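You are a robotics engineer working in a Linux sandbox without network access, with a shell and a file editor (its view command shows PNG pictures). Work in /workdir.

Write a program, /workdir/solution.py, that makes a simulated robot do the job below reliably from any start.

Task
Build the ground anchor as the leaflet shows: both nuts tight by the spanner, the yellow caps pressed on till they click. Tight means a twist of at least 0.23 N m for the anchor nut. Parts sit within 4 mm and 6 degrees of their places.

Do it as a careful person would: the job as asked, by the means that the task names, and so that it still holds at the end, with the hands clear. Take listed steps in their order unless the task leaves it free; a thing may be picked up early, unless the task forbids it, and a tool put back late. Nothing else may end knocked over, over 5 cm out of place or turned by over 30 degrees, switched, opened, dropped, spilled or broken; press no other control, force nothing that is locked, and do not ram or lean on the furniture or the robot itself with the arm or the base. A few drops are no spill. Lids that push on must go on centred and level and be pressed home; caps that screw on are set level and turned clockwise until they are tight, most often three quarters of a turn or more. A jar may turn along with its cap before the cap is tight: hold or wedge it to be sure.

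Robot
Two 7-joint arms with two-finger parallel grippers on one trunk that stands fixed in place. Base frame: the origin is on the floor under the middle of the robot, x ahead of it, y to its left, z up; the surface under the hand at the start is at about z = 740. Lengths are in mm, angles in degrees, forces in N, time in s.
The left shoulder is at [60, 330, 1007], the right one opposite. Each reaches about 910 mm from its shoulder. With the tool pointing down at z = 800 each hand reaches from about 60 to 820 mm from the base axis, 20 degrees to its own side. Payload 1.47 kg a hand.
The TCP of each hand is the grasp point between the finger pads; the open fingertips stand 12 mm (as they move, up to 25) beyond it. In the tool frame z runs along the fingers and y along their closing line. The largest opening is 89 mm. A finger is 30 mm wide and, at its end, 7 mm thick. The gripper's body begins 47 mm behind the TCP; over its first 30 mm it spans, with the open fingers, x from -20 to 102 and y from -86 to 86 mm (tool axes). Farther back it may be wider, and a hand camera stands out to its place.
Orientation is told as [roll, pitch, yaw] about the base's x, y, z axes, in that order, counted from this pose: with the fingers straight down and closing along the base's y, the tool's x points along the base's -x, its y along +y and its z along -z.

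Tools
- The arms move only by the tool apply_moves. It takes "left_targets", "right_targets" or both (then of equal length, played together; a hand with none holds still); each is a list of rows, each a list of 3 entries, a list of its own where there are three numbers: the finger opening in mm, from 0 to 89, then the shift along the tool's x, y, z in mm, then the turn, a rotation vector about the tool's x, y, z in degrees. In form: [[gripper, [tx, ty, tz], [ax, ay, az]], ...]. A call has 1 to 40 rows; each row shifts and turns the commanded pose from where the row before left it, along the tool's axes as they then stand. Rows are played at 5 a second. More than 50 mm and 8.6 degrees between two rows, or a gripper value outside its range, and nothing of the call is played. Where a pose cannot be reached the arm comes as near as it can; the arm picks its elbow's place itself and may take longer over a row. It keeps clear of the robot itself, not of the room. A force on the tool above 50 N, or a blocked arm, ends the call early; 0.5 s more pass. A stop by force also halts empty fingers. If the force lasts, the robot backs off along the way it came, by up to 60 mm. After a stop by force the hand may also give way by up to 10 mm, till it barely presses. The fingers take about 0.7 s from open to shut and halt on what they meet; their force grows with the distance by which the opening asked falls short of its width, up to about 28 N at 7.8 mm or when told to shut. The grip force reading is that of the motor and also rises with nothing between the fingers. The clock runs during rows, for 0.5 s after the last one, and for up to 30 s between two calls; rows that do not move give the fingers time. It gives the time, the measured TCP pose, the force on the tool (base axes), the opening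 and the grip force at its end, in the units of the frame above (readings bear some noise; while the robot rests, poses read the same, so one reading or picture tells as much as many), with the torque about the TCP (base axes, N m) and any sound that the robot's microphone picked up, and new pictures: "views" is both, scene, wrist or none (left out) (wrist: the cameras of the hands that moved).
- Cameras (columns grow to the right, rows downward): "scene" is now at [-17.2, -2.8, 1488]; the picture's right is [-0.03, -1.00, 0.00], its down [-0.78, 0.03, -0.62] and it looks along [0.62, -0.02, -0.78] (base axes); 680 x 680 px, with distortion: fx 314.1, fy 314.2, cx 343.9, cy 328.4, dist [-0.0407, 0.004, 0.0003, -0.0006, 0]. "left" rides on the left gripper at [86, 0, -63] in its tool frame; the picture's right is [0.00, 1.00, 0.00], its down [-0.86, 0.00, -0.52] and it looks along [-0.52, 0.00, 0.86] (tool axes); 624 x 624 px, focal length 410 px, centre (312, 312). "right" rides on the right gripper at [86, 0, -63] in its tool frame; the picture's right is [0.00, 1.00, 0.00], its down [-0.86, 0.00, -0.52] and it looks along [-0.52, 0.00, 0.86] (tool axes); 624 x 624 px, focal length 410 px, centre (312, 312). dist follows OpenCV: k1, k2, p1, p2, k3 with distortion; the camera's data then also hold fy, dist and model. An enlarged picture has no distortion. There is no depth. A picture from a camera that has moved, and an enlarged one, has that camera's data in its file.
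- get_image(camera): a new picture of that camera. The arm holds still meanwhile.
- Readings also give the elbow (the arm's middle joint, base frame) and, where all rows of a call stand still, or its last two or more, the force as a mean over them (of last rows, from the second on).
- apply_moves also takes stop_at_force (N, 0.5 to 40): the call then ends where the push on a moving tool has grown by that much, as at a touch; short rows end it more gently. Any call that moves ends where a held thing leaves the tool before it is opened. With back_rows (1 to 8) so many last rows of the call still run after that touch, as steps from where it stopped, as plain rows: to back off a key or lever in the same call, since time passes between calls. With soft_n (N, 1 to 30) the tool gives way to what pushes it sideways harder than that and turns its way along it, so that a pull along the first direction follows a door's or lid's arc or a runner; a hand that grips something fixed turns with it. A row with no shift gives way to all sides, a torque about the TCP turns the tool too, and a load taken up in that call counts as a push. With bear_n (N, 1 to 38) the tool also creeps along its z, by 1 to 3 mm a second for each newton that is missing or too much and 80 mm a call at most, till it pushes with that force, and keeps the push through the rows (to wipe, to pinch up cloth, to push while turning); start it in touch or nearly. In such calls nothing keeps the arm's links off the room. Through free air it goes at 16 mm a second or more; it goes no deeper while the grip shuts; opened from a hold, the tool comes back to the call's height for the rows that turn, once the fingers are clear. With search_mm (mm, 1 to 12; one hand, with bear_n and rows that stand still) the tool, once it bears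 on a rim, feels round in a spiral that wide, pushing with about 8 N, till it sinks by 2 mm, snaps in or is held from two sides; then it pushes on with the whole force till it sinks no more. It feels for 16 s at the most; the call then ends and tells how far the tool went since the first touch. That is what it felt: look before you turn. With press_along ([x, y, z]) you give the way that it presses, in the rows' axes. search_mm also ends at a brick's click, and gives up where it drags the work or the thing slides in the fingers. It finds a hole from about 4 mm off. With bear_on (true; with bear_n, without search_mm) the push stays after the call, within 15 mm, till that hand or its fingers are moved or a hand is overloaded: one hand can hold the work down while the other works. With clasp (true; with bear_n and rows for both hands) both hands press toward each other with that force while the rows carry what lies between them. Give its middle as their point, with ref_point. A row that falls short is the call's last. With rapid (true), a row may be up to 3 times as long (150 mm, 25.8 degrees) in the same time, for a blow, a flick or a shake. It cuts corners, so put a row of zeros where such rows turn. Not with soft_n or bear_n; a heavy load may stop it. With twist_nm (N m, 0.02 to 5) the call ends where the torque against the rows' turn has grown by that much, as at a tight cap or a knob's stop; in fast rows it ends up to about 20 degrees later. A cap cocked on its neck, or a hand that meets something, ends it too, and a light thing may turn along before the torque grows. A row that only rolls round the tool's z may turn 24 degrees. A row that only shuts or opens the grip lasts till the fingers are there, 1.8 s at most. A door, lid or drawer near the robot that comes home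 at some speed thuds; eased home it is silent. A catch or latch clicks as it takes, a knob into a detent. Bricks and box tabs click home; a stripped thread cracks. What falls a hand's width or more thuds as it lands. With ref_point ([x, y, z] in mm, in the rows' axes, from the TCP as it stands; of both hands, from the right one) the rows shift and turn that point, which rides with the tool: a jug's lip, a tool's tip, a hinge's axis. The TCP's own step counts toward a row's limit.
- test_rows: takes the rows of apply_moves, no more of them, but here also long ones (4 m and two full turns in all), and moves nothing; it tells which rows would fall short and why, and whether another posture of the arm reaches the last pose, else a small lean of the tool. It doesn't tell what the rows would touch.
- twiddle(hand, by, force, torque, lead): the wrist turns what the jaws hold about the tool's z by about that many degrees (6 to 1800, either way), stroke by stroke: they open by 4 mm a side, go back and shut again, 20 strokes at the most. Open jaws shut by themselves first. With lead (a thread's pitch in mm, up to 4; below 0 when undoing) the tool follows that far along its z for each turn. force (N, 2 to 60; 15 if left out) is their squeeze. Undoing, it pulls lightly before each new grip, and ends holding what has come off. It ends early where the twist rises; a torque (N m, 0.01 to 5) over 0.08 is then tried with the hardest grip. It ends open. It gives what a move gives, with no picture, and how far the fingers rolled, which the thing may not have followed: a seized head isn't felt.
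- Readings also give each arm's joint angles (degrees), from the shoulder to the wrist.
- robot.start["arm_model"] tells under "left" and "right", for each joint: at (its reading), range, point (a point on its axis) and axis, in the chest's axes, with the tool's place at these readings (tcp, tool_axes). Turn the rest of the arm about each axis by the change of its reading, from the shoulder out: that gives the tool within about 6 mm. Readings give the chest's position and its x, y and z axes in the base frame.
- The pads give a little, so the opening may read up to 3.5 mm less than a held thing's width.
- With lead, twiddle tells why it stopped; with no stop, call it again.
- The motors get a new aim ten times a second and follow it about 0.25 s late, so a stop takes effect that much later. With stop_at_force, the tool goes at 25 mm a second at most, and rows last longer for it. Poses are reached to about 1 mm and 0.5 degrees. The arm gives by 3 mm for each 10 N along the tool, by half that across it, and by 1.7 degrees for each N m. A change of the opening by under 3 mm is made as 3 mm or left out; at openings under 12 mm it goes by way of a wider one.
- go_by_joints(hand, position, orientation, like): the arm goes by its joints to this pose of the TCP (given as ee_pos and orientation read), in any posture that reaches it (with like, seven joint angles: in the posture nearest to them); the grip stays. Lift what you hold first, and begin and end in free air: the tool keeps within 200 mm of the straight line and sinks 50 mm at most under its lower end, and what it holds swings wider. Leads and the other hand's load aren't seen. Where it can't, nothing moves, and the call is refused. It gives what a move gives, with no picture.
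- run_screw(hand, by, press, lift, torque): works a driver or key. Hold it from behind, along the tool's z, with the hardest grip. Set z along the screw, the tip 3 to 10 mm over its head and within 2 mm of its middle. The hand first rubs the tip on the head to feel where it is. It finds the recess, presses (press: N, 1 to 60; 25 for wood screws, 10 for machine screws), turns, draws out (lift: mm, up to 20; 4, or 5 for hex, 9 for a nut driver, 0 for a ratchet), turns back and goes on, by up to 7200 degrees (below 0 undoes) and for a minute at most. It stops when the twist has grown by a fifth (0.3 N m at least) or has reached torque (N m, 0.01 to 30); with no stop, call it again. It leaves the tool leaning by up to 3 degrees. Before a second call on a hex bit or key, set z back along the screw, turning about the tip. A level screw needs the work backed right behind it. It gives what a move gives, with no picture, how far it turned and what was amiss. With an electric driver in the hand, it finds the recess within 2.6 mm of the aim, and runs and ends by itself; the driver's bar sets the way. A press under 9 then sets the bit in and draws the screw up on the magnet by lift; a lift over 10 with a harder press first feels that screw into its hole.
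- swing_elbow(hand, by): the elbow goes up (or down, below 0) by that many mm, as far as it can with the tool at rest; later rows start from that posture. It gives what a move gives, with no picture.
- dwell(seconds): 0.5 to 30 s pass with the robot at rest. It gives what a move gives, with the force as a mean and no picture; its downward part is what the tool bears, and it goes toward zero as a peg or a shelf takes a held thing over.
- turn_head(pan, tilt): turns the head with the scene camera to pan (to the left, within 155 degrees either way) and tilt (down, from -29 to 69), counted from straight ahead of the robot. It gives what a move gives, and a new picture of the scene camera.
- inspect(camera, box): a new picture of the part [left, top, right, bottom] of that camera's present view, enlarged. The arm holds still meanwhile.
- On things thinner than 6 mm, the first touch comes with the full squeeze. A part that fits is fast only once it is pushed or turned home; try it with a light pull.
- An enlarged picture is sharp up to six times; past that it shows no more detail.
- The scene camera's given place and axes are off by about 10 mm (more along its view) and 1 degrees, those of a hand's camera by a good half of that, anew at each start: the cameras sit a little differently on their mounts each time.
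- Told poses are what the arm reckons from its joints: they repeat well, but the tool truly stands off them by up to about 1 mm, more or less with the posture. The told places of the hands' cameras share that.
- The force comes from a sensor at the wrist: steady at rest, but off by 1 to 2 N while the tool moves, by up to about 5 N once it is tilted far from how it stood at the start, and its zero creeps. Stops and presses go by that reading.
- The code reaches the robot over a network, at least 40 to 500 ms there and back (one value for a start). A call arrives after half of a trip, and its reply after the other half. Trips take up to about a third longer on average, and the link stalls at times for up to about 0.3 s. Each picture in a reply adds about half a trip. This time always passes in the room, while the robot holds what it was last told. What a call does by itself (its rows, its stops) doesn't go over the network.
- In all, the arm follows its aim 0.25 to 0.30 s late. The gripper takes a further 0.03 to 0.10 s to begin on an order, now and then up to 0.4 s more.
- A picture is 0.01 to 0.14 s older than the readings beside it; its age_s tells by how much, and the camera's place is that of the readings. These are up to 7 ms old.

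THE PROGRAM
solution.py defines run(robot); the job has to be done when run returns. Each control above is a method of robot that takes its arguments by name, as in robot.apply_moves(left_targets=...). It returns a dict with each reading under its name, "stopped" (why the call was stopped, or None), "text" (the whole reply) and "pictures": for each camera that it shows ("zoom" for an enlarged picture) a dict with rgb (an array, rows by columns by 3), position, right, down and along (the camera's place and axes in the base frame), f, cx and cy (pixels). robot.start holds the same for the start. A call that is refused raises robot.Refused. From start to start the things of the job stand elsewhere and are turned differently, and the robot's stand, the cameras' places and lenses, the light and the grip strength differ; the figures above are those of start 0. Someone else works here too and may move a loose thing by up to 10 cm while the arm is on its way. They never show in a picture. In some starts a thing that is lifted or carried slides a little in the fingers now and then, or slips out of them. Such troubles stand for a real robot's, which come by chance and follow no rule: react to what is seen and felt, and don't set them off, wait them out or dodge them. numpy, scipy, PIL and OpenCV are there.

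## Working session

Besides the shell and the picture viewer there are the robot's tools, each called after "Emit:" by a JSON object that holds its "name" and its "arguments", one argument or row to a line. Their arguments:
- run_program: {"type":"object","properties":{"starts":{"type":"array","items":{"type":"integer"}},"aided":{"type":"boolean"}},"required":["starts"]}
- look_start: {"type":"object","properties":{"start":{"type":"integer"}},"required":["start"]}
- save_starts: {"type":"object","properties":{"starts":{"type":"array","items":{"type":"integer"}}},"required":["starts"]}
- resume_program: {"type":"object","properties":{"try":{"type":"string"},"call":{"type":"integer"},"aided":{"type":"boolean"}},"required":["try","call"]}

Start 0 reads:
time_s: 0.0
left_ee_pos: [424.6, 185.3, 1025.3]
left_orientation: [0.0, -0.1, 0.1]
left_force: [0.2, -0.2, -0.1]
left_ft_torque: [0.03, 0.02, 0.0]
left_gripper_width: 88.8
left_grasp_force: 0.0
left_joint angles: [38.8, -17.3, -15.0, 124.4, -4.7, 72.4, -154.2]
left_elbow: [38.0, 365.2, 1301.9]
right_ee_pos: [405.9, -222.5, 1087.6]
right_orientation: [0.0, 0.0, 0.1]
right_force: [0.1, 0.1, -0.1]
right_ft_torque: [-0.01, 0.02, 0.0]
right_gripper_width: 88.8
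right_grasp_force: 0.0
right_joint angles: [78.4, -35.3, -43.7, 117.9, -23.6, 89.3, -139.3]
right_elbow: [68.1, -473.0, 1268.0]
chest position: [-0.1, -0.1, 1007.0]
chest axes: [[1.0, 0.0004, 0.0], [-0.0004, 1.0, 0.0], [0.0, 0.0, 1.0]]
head pan, tilt: [-1.9, 51.7]
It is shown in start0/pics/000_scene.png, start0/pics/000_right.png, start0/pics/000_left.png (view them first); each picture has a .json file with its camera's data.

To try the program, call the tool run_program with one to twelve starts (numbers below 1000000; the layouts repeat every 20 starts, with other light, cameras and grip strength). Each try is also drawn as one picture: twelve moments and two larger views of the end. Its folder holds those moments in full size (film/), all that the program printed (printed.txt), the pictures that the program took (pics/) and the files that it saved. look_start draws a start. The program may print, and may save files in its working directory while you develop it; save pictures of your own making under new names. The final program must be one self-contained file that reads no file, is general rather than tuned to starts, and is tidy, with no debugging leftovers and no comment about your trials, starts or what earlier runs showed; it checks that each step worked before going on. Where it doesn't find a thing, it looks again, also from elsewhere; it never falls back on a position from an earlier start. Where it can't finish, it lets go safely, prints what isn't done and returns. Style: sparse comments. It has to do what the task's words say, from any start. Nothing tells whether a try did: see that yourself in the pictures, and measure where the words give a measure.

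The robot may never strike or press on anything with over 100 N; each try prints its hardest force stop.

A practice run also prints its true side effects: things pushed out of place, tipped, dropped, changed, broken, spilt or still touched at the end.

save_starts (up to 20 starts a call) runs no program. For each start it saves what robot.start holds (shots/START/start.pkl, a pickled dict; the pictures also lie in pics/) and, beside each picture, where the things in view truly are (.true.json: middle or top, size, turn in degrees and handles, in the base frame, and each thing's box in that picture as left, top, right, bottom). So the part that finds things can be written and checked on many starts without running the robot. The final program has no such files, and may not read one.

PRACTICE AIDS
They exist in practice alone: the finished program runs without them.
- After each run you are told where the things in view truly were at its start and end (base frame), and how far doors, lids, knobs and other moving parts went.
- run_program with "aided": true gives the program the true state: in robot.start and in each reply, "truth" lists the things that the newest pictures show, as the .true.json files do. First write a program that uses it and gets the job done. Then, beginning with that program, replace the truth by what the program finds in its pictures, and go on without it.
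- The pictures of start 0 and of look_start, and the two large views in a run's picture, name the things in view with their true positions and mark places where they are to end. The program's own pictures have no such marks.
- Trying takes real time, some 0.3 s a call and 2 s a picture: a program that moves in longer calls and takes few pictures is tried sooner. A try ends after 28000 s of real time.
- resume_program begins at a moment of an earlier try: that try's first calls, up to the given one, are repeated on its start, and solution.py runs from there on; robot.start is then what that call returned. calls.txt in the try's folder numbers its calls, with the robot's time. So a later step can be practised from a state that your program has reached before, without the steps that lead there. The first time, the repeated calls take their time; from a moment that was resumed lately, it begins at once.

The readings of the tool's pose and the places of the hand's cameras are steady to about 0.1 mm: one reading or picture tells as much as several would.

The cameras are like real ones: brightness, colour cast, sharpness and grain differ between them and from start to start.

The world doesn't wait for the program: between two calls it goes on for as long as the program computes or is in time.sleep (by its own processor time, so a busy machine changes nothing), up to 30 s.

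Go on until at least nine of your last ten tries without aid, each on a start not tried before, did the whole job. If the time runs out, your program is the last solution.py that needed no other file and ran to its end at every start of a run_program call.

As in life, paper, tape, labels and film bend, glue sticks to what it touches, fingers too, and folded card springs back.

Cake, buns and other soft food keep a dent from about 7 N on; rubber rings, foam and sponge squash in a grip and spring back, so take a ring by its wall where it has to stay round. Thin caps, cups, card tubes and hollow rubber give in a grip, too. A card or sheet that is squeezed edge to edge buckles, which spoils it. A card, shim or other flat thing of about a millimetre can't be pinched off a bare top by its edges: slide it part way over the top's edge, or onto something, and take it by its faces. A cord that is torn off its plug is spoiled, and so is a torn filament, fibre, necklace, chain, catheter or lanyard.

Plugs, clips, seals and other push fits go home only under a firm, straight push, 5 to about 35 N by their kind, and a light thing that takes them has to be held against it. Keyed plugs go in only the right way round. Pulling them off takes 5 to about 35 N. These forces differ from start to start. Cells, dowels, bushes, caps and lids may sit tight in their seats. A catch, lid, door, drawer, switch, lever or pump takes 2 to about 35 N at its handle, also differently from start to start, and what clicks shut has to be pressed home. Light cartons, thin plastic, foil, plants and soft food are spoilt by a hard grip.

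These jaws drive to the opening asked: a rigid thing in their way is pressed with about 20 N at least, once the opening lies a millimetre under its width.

```bash
cd /workdir; ls -laR . | head -50; cat start0/pics/*.json; nproc; free -g; python3 -c "import numpy, scipy, cv2, sys; print(numpy.__version__, scipy.__version__, cv2.__version__, sys.version)"
```

```text
.:
total 16
drwxr-xr-x  4 agent agent 4096 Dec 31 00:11 .
drwxr-xr-x 22 root  root  4096 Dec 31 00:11 ..
drwxr-xr-x  2 agent agent 4096 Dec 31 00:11 pics
drwxr-xr-x  3 agent agent 4096 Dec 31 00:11 start0

./pics:
total 8
drwxr-xr-x 2 agent agent 4096 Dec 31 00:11 .
drwxr-xr-x 4 agent agent 4096 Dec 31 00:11 ..

./start0:
total 12
drwxr-xr-x 3 agent agent 4096 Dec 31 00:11 .
drwxr-xr-x 4 agent agent 4096 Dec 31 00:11 ..
drwxr-xr-x 2 agent agent 4096 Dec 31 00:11 pics

./start0/pics:
total 1468
drwxr-xr-x 2 agent agent   4096 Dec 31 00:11 .
drwxr-xr-x 3 agent agent   4096 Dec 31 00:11 ..
-rw-r--r-- 1 agent agent    194 Jan  1  1970 000_left.json
-rw-r--r-- 1 agent agent 419885 Jan  1  1970 000_left.png
-rw-r--r-- 1 agent agent    196 Jan  1  1970 000_right.json
-rw-r--r-- 1 agent agent 506517 Jan  1  1970 000_right.png
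-rw-r--r-- 1 agent agent    274 Jan  1  1970 000_scene.json
-rw-r--r-- 1 agent agent 551250 Jan  1  1970 000_scene.png
{"position": [337.6, 184.4, 1088.5], "right": [0.0002, 1.0, -0.0003], "down": [0.8555, 0.0001, 0.5179], "along": [0.5179, -0.0004, -0.8555], "f": 410.1, "cx": 312.0, "cy": 312.0, "age_s": 0.114}{"position": [319.6, -222.1, 1150.3], "right": [-0.0005, 1.0, -0.0017], "down": [0.8561, 0.0013, 0.5168], "along": [0.5168, -0.0012, -0.8561], "f": 410.1, "cx": 312.0, "cy": 312.0, "age_s": 0.115}{"position": [-17.2, -2.8, 1488.0], "right": [-0.0325, -0.9995, 0.0], "down": [-0.7843, 0.0255, -0.6199], "along": [0.6196, -0.0201, -0.7847], "f": 314.1, "cx": 343.9, "cy": 328.4, "fy": 314.2, "dist": [-0.0407, 0.004, 0.0003, -0.0006, 0], "model": "radial", "age_s": 0.098}2
               total        used        free      shared  buff/cache   available
Mem:               3           0           3           0           0           3
Swap:              0           0           0
2.3.5 1.16.1 4.12.0 3.13.15 (main, Aug  5 2026, 12:25:43) [GCC 15.3.0]
```

View /workdir/start0/pics/000_scene.png

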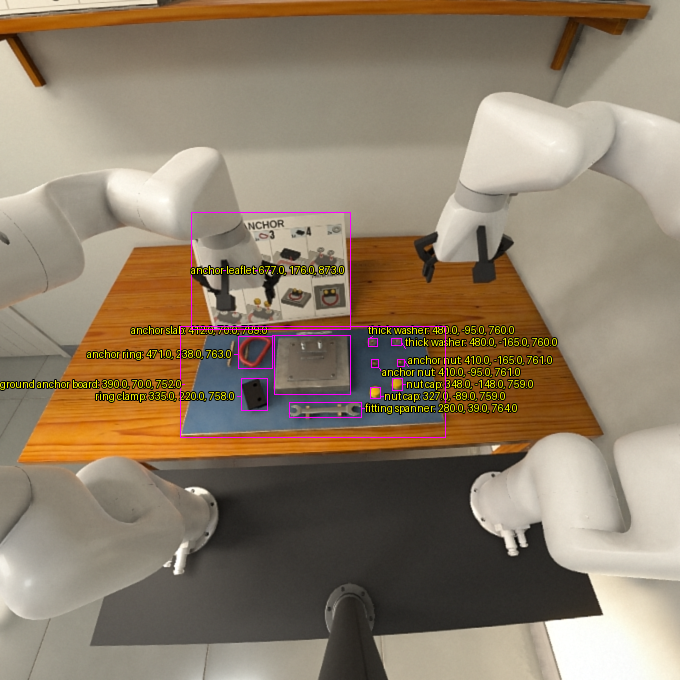

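View /workdir/start0/pics/000_right.png

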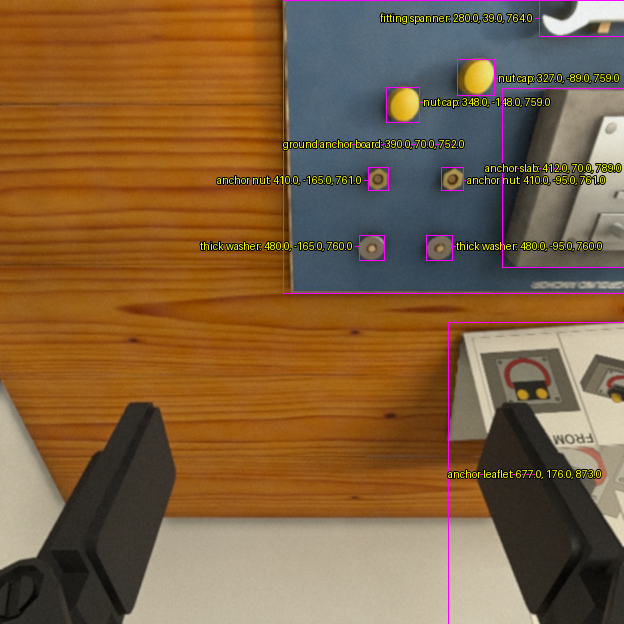

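View /workdir/start0/pics/000_left.png

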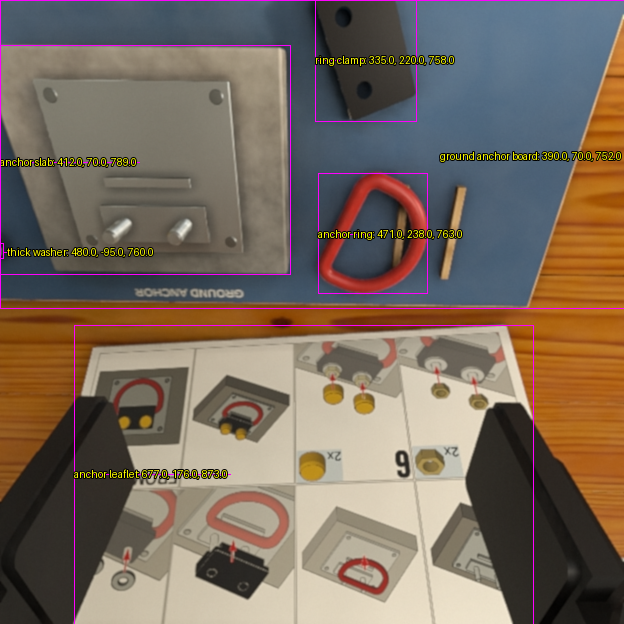

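Emit:
{"name": "save_starts", "arguments": {
  "starts": [0,1,2,3,4,5,6,7,8,9,10,11,12,13,14,15,16,17,18,19]
}}

```text
shots/0: start.pkl, pics/000_scene.true.json, pics/000_right.true.json, pics/000_left.true.json
shots/1: start.pkl, pics/000_scene.true.json, pics/000_right.true.json, pics/000_left.true.json
shots/2: start.pkl, pics/000_scene.true.json, pics/000_right.true.json, pics/000_left.true.json
shots/3: start.pkl, pics/000_scene.true.json, pics/000_right.true.json, pics/000_left.true.json
shots/4: start.pkl, pics/000_scene.true.json, pics/000_right.true.json, pics/000_left.true.json
shots/5: start.pkl, pics/000_scene.true.json, pics/000_right.true.json, pics/000_left.true.json
shots/6: start.pkl, pics/000_scene.true.json, pics/000_right.true.json, pics/000_left.true.json
shots/7: start.pkl, pics/000_scene.true.json, pics/000_right.true.json, pics/000_left.true.json
shots/8: start.pkl, pics/000_scene.true.json, pics/000_right.true.json, pics/000_left.true.json
shots/9: start.pkl, pics/000_scene.true.json, pics/000_right.true.json, pics/000_left.true.json
shots/10: start.pkl, pics/000_scene.true.json, pics/000_right.true.json, pics/000_left.true.json
shots/11: start.pkl, pics/000_scene.true.json, pics/000_right.true.json, pics/000_left.true.json
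shots/12: start.pkl, pics/000_scene.true.json, pics/000_right.true.json, pics/000_left.true.json
shots/13: start.pkl, pics/000_scene.true.json, pics/000_right.true.json, pics/000_left.true.json
shots/14: start.pkl, pics/000_scene.true.json, pics/000_right.true.json, pics/000_left.true.json
shots/15: start.pkl, pics/000_scene.true.json, pics/000_right.true.json, pics/000_left.true.json
shots/16: start.pkl, pics/000_scene.true.json, pics/000_right.true.json, pics/000_left.true.json
shots/17: start.pkl, pics/000_scene.true.json, pics/000_right.true.json, pics/000_left.true.json
shots/18: start.pkl, pics/000_scene.true.json, pics/000_right.true.json, pics/000_left.true.json
shots/19: start.pkl, pics/000_scene.true.json, pics/000_right.true.json, pics/000_left.true.json
```

```bash
cd /workdir; ls -R shots/0; cat shots/0/pics/000_scene.true.json; python3 -c "
import pickle
s=pickle.load(open('shots/0/start.pkl','rb'))
for k,v in s.items():
    if k=='pictures':
        for c,p in v.items(): print(c,{a:(b.shape if a=='rgb' else b) for a,b in p.items()})
    else: print(k,':',v)
"
```

```text
shots/0:
pics
start.pkl

shots/0/pics:
000_left.json
000_left.png
000_left.true.json
000_right.json
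000_right.png
000_right.true.json
000_scene.json
000_scene.png
000_scene.true.json
{"time_s": 0.0, "things": [{"name": "anchor ring", "centre": [471.0, 238.0, 763.0], "size": [111.0, 81.0, 17.0], "yaw": 157.0, "tilt": 8, "foot_top_z": [746.0, 779.0], "box": [238, 336, 272, 368]}, {"name": "ring clamp", "centre": [335.0, 220.0, 758.0], "size": [76.0, 47.0, 14.0], "yaw": -158.0, "tilt": 0, "foot_top_z": [751.0, 765.0], "box": [241, 378, 267, 410]}, {"name": "thick washer", "centre": [480.0, -95.0, 760.0], "size": [26.0, 26.0, 3.0], "yaw": -90.0, "tilt": 0, "foot_top_z": [759.0, 762.0], "box": [368, 338, 377, 346]}, {"name": "thick washer", "centre": [480.0, -165.0, 760.0], "size": [26.0, 26.0, 3.0], "yaw": -90.0, "tilt": 0, "foot_top_z": [759.0, 762.0], "box": [391, 338, 401, 345]}, {"name": "anchor nut", "centre": [410.0, -95.0, 761.0], "size": [17.0, 20.0, 8.0], "yaw": -90.0, "tilt": 0, "foot_top_z": [757.0, 765.0], "box": [371, 359, 378, 367]}, {"name": "nut cap", "centre": [327.0, -89.0, 759.0], "size": [26.0, 26.0, 17.0], "yaw": -117.0, "tilt": 0, "foot_top_z": [751.0, 768.0], "box": [370, 387, 380, 398]}, {"name": "anchor nut", "centre": [410.0, -165.0, 761.0], "size": [17.0, 20.0, 8.0], "yaw": -90.0, "tilt": 0, "foot_top_z": [757.0, 765.0], "box": [397, 359, 404, 366]}, {"name": "nut cap", "centre": [348.0, -148.0, 759.0], "size": [26.0, 26.0, 17.0], "yaw": -13.0, "tilt": 0, "foot_top_z": [751.0, 768.0], "box": [392, 378, 402, 390]}, {"name": "anchor slab", "centre": [412.0, 70.0, 789.0], "size": [190.0, 155.0, 75.0], "yaw": -90.0, "tilt": 0, "foot_top_z": [751.0, 826.0], "box": [274, 335, 350, 394]}, {"name": "ground anchor board", "centre": [390.0, 70.0, 752.0], "size": [640.0, 300.0, 24.0], "yaw": -90.0, "tilt": 0, "foot_top_z": [740.0, 764.0], "box": [180, 326,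 445, 437]}, {"name": "anchor leaflet", "centre": [677.0, 176.0, 873.0], "size": [420.0, 193.0, 265.0], "yaw": -85.0, "tilt": 0, "foot_top_z": [740.0, 1005.0], "box": [191, 212, 350, 329]}, {"name": "fitting spanner", "centre": [280.0, 39.0, 764.0], "size": [176.0, 35.0, 7.0], "yaw": -90.0, "tilt": 0, "foot_top_z": [761.0, 768.0], "box": [289, 402, 361, 417]}]}stopped : None
text : time_s: 0.0
left_ee_pos: [424.6, 185.3, 1025.3]
left_orientation: [0.0, -0.1, 0.1]
left_force: [0.2, -0.2, -0.1]
left_ft_torque: [0.03, 0.02, 0.0]
left_gripper_width: 88.8
left_grasp_force: 0.0
left_joint angles: [38.8, -17.3, -15.0, 124.4, -4.7, 72.4, -154.2]
left_elbow: [38.0, 365.2, 1301.9]
right_ee_pos: [405.9, -222.5, 1087.6]
right_orientation: [0.0, 0.0, 0.1]
right_force: [0.1, 0.1, -0.1]
right_ft_torque: [-0.01, 0.02, 0.0]
right_gripper_width: 88.8
right_grasp_force: 0.0
right_joint angles: [78.4, -35.3, -43.7, 117.9, -23.6, 89.3, -139.3]
right_elbow: [68.1, -473.0, 1268.0]
chest position: [-0.1, -0.1, 1007.0]
chest axes: [[1.0, 0.0004, 0.0], [-0.0004, 1.0, 0.0], [0.0, 0.0, 1.0]]
head pan, tilt: [-1.9, 51.7]
time_s : 0.0
left_ee_pos : [424.6, 185.3, 1025.3]
left_orientation : [0.0, -0.1, 0.1]
left_force : [0.2, -0.2, -0.1]
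left_ft_torque : [0.03, 0.02, 0.0]
left_gripper_width : 88.8
left_grasp_force : 0.0
left_joint angles : [38.8, -17.3, -15.0, 124.4, -4.7, 72.4, -154.2]
left_elbow : [38.0, 365.2, 1301.9]
right_ee_pos : [405.9, -222.5, 1087.6]
right_orientation : [0.0, 0.0, 0.1]
right_force : [0.1, 0.1, -0.1]
right_ft_torque : [-0.01, 0.02, 0.0]
right_gripper_width : 88.8
right_grasp_force : 0.0
right_joint angles : [78.4, -35.3, -43.7, 117.9, -23.6, 89.3, -139.3]
right_elbow : [68.1, -473.0, 1268.0]
chest position : [-0.1, -0.1, 1007.0]
chest axes : [[1.0, 0.0004, 0.0], [-0.0004, 1.0, 0.0], [0.0, 0.0, 1.0]]
head pan, tilt : [-1.9, 51.7]
scene {'position': array([ -17.2,   -2.8, 1488. ]), 'right': array([-0.0325, -0.9995,  0.    ]), 'down': array([-0.7843,  0.0255, -0.6199]), 'along': array([ 0.6196, -0.0201, -0.7847]), 'f': 314.1, 'cx': 343.9, 'cy': 328.4, 'fy': 314.2, 'dist': array([-0.0407,  0.004 ,  0.0003, -0.0006,  0.    ]), 'model': 'radial', 'age_s': 0.098, 'rgb': (680, 680, 3)}
right {'position': array([ 319.6, -222.1, 1150.3]), 'right': array([-5.0e-04,  1.0e+00, -1.7e-03]), 'down': array([0.8561, 0.0013, 0.5168]), 'along': array([ 0.5168, -0.0012, -0.8561]), 'f': 410.1, 'cx': 312.0, 'cy': 312.0, 'age_s': 0.115, 'rgb': (624, 624, 3)}
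left {'position': array([ 337.6,  184.4, 1088.5]), 'right': array([ 2.e-04,  1.e+00, -3.e-04]), 'down': array([8.555e-01, 1.000e-04, 5.179e-01]), 'along': array([ 5.179e-01, -4.000e-04, -8.555e-01]), 'f': 410.1, 'cx': 312.0, 'cy': 312.0, 'age_s': 0.114, 'rgb': (624, 624, 3)}
arm_model : {'left': {'at': [38.77, -17.32, -15.02, 124.39, -4.7, 72.39, -154.15], 'range': [[-175.0, 175.0], [-116.0, 118.0], [-175.0, 175.0], [-3.0, 181.0], [-175.0, 175.0], [-95.0, 178.0], [-175.0, 175.0]], 'point': [[60.0, 330.0, 0.0], [60.0, 330.0, 0.0], [-8.0, 384.6, 279.7], [38.3, 364.9, 294.8], [356.0, 218.3, 265.0], [356.0, 218.3, 265.0], [424.5, 185.3, 168.0]], 'axis': [[0.0, 0.0, -1.0], [0.6261, 0.7797, 0.0], [0.2321, -0.1864, -0.9547], [0.4118, 0.908, -0.0772], [-0.8583, 0.4149, 0.302], [0.4355, 0.9002, 0.001], [-0.0009, -0.0007, 1.0]], 'slides': [False, False, False, False, False, False, False], 'tcp': [424.6, 185.4, 18.3], 'tool_axes': [[-1.0, -0.0005, -0.0009], [-0.0005, 1.0, 0.0007], [0.0009, 0.0007, -1.0]]}, 'right': {'at': [78.36, -35.28, -43.72, 117.92, -23.56, 89.26, -139.31], 'range': [[-175.0, 175.0], [-116.0, 118.0], [-175.0, 175.0], [-3.0, 181.0], [-175.0, 175.0], [-95.0, 178.0], [-175.0, 175.0]], 'point': [[60.0, -330.0, 0.0], [60.0, -330.0, 0.0], [25.9, -495.7, 239.2], [67.6, -472.7, 261.1], [348.1, -272.2, 327.6], [348.1, -272.2, 327.6], [405.7, -222.7, 230.5]], 'axis': [[0.0, 0.0, 1.0], [-0.9794, 0.2018, 0.0], [-0.1165, -0.5657, 0.8163], [-0.5941, 0.6984, 0.3992], [0.7579, 0.6523, -0.0134], [-0.6523, 0.7579, -0.0006], [0.0, -0.0008, -1.0]], 'slides': [False, False, False, False, False, False, False], 'tcp': [405.7, -222.8, 80.7], 'tool_axes': [[-1.0, -0.0005, 0.0], [-0.0005, 1.0, -0.0008], [0.0, -0.0008, -1.0]]}}
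```

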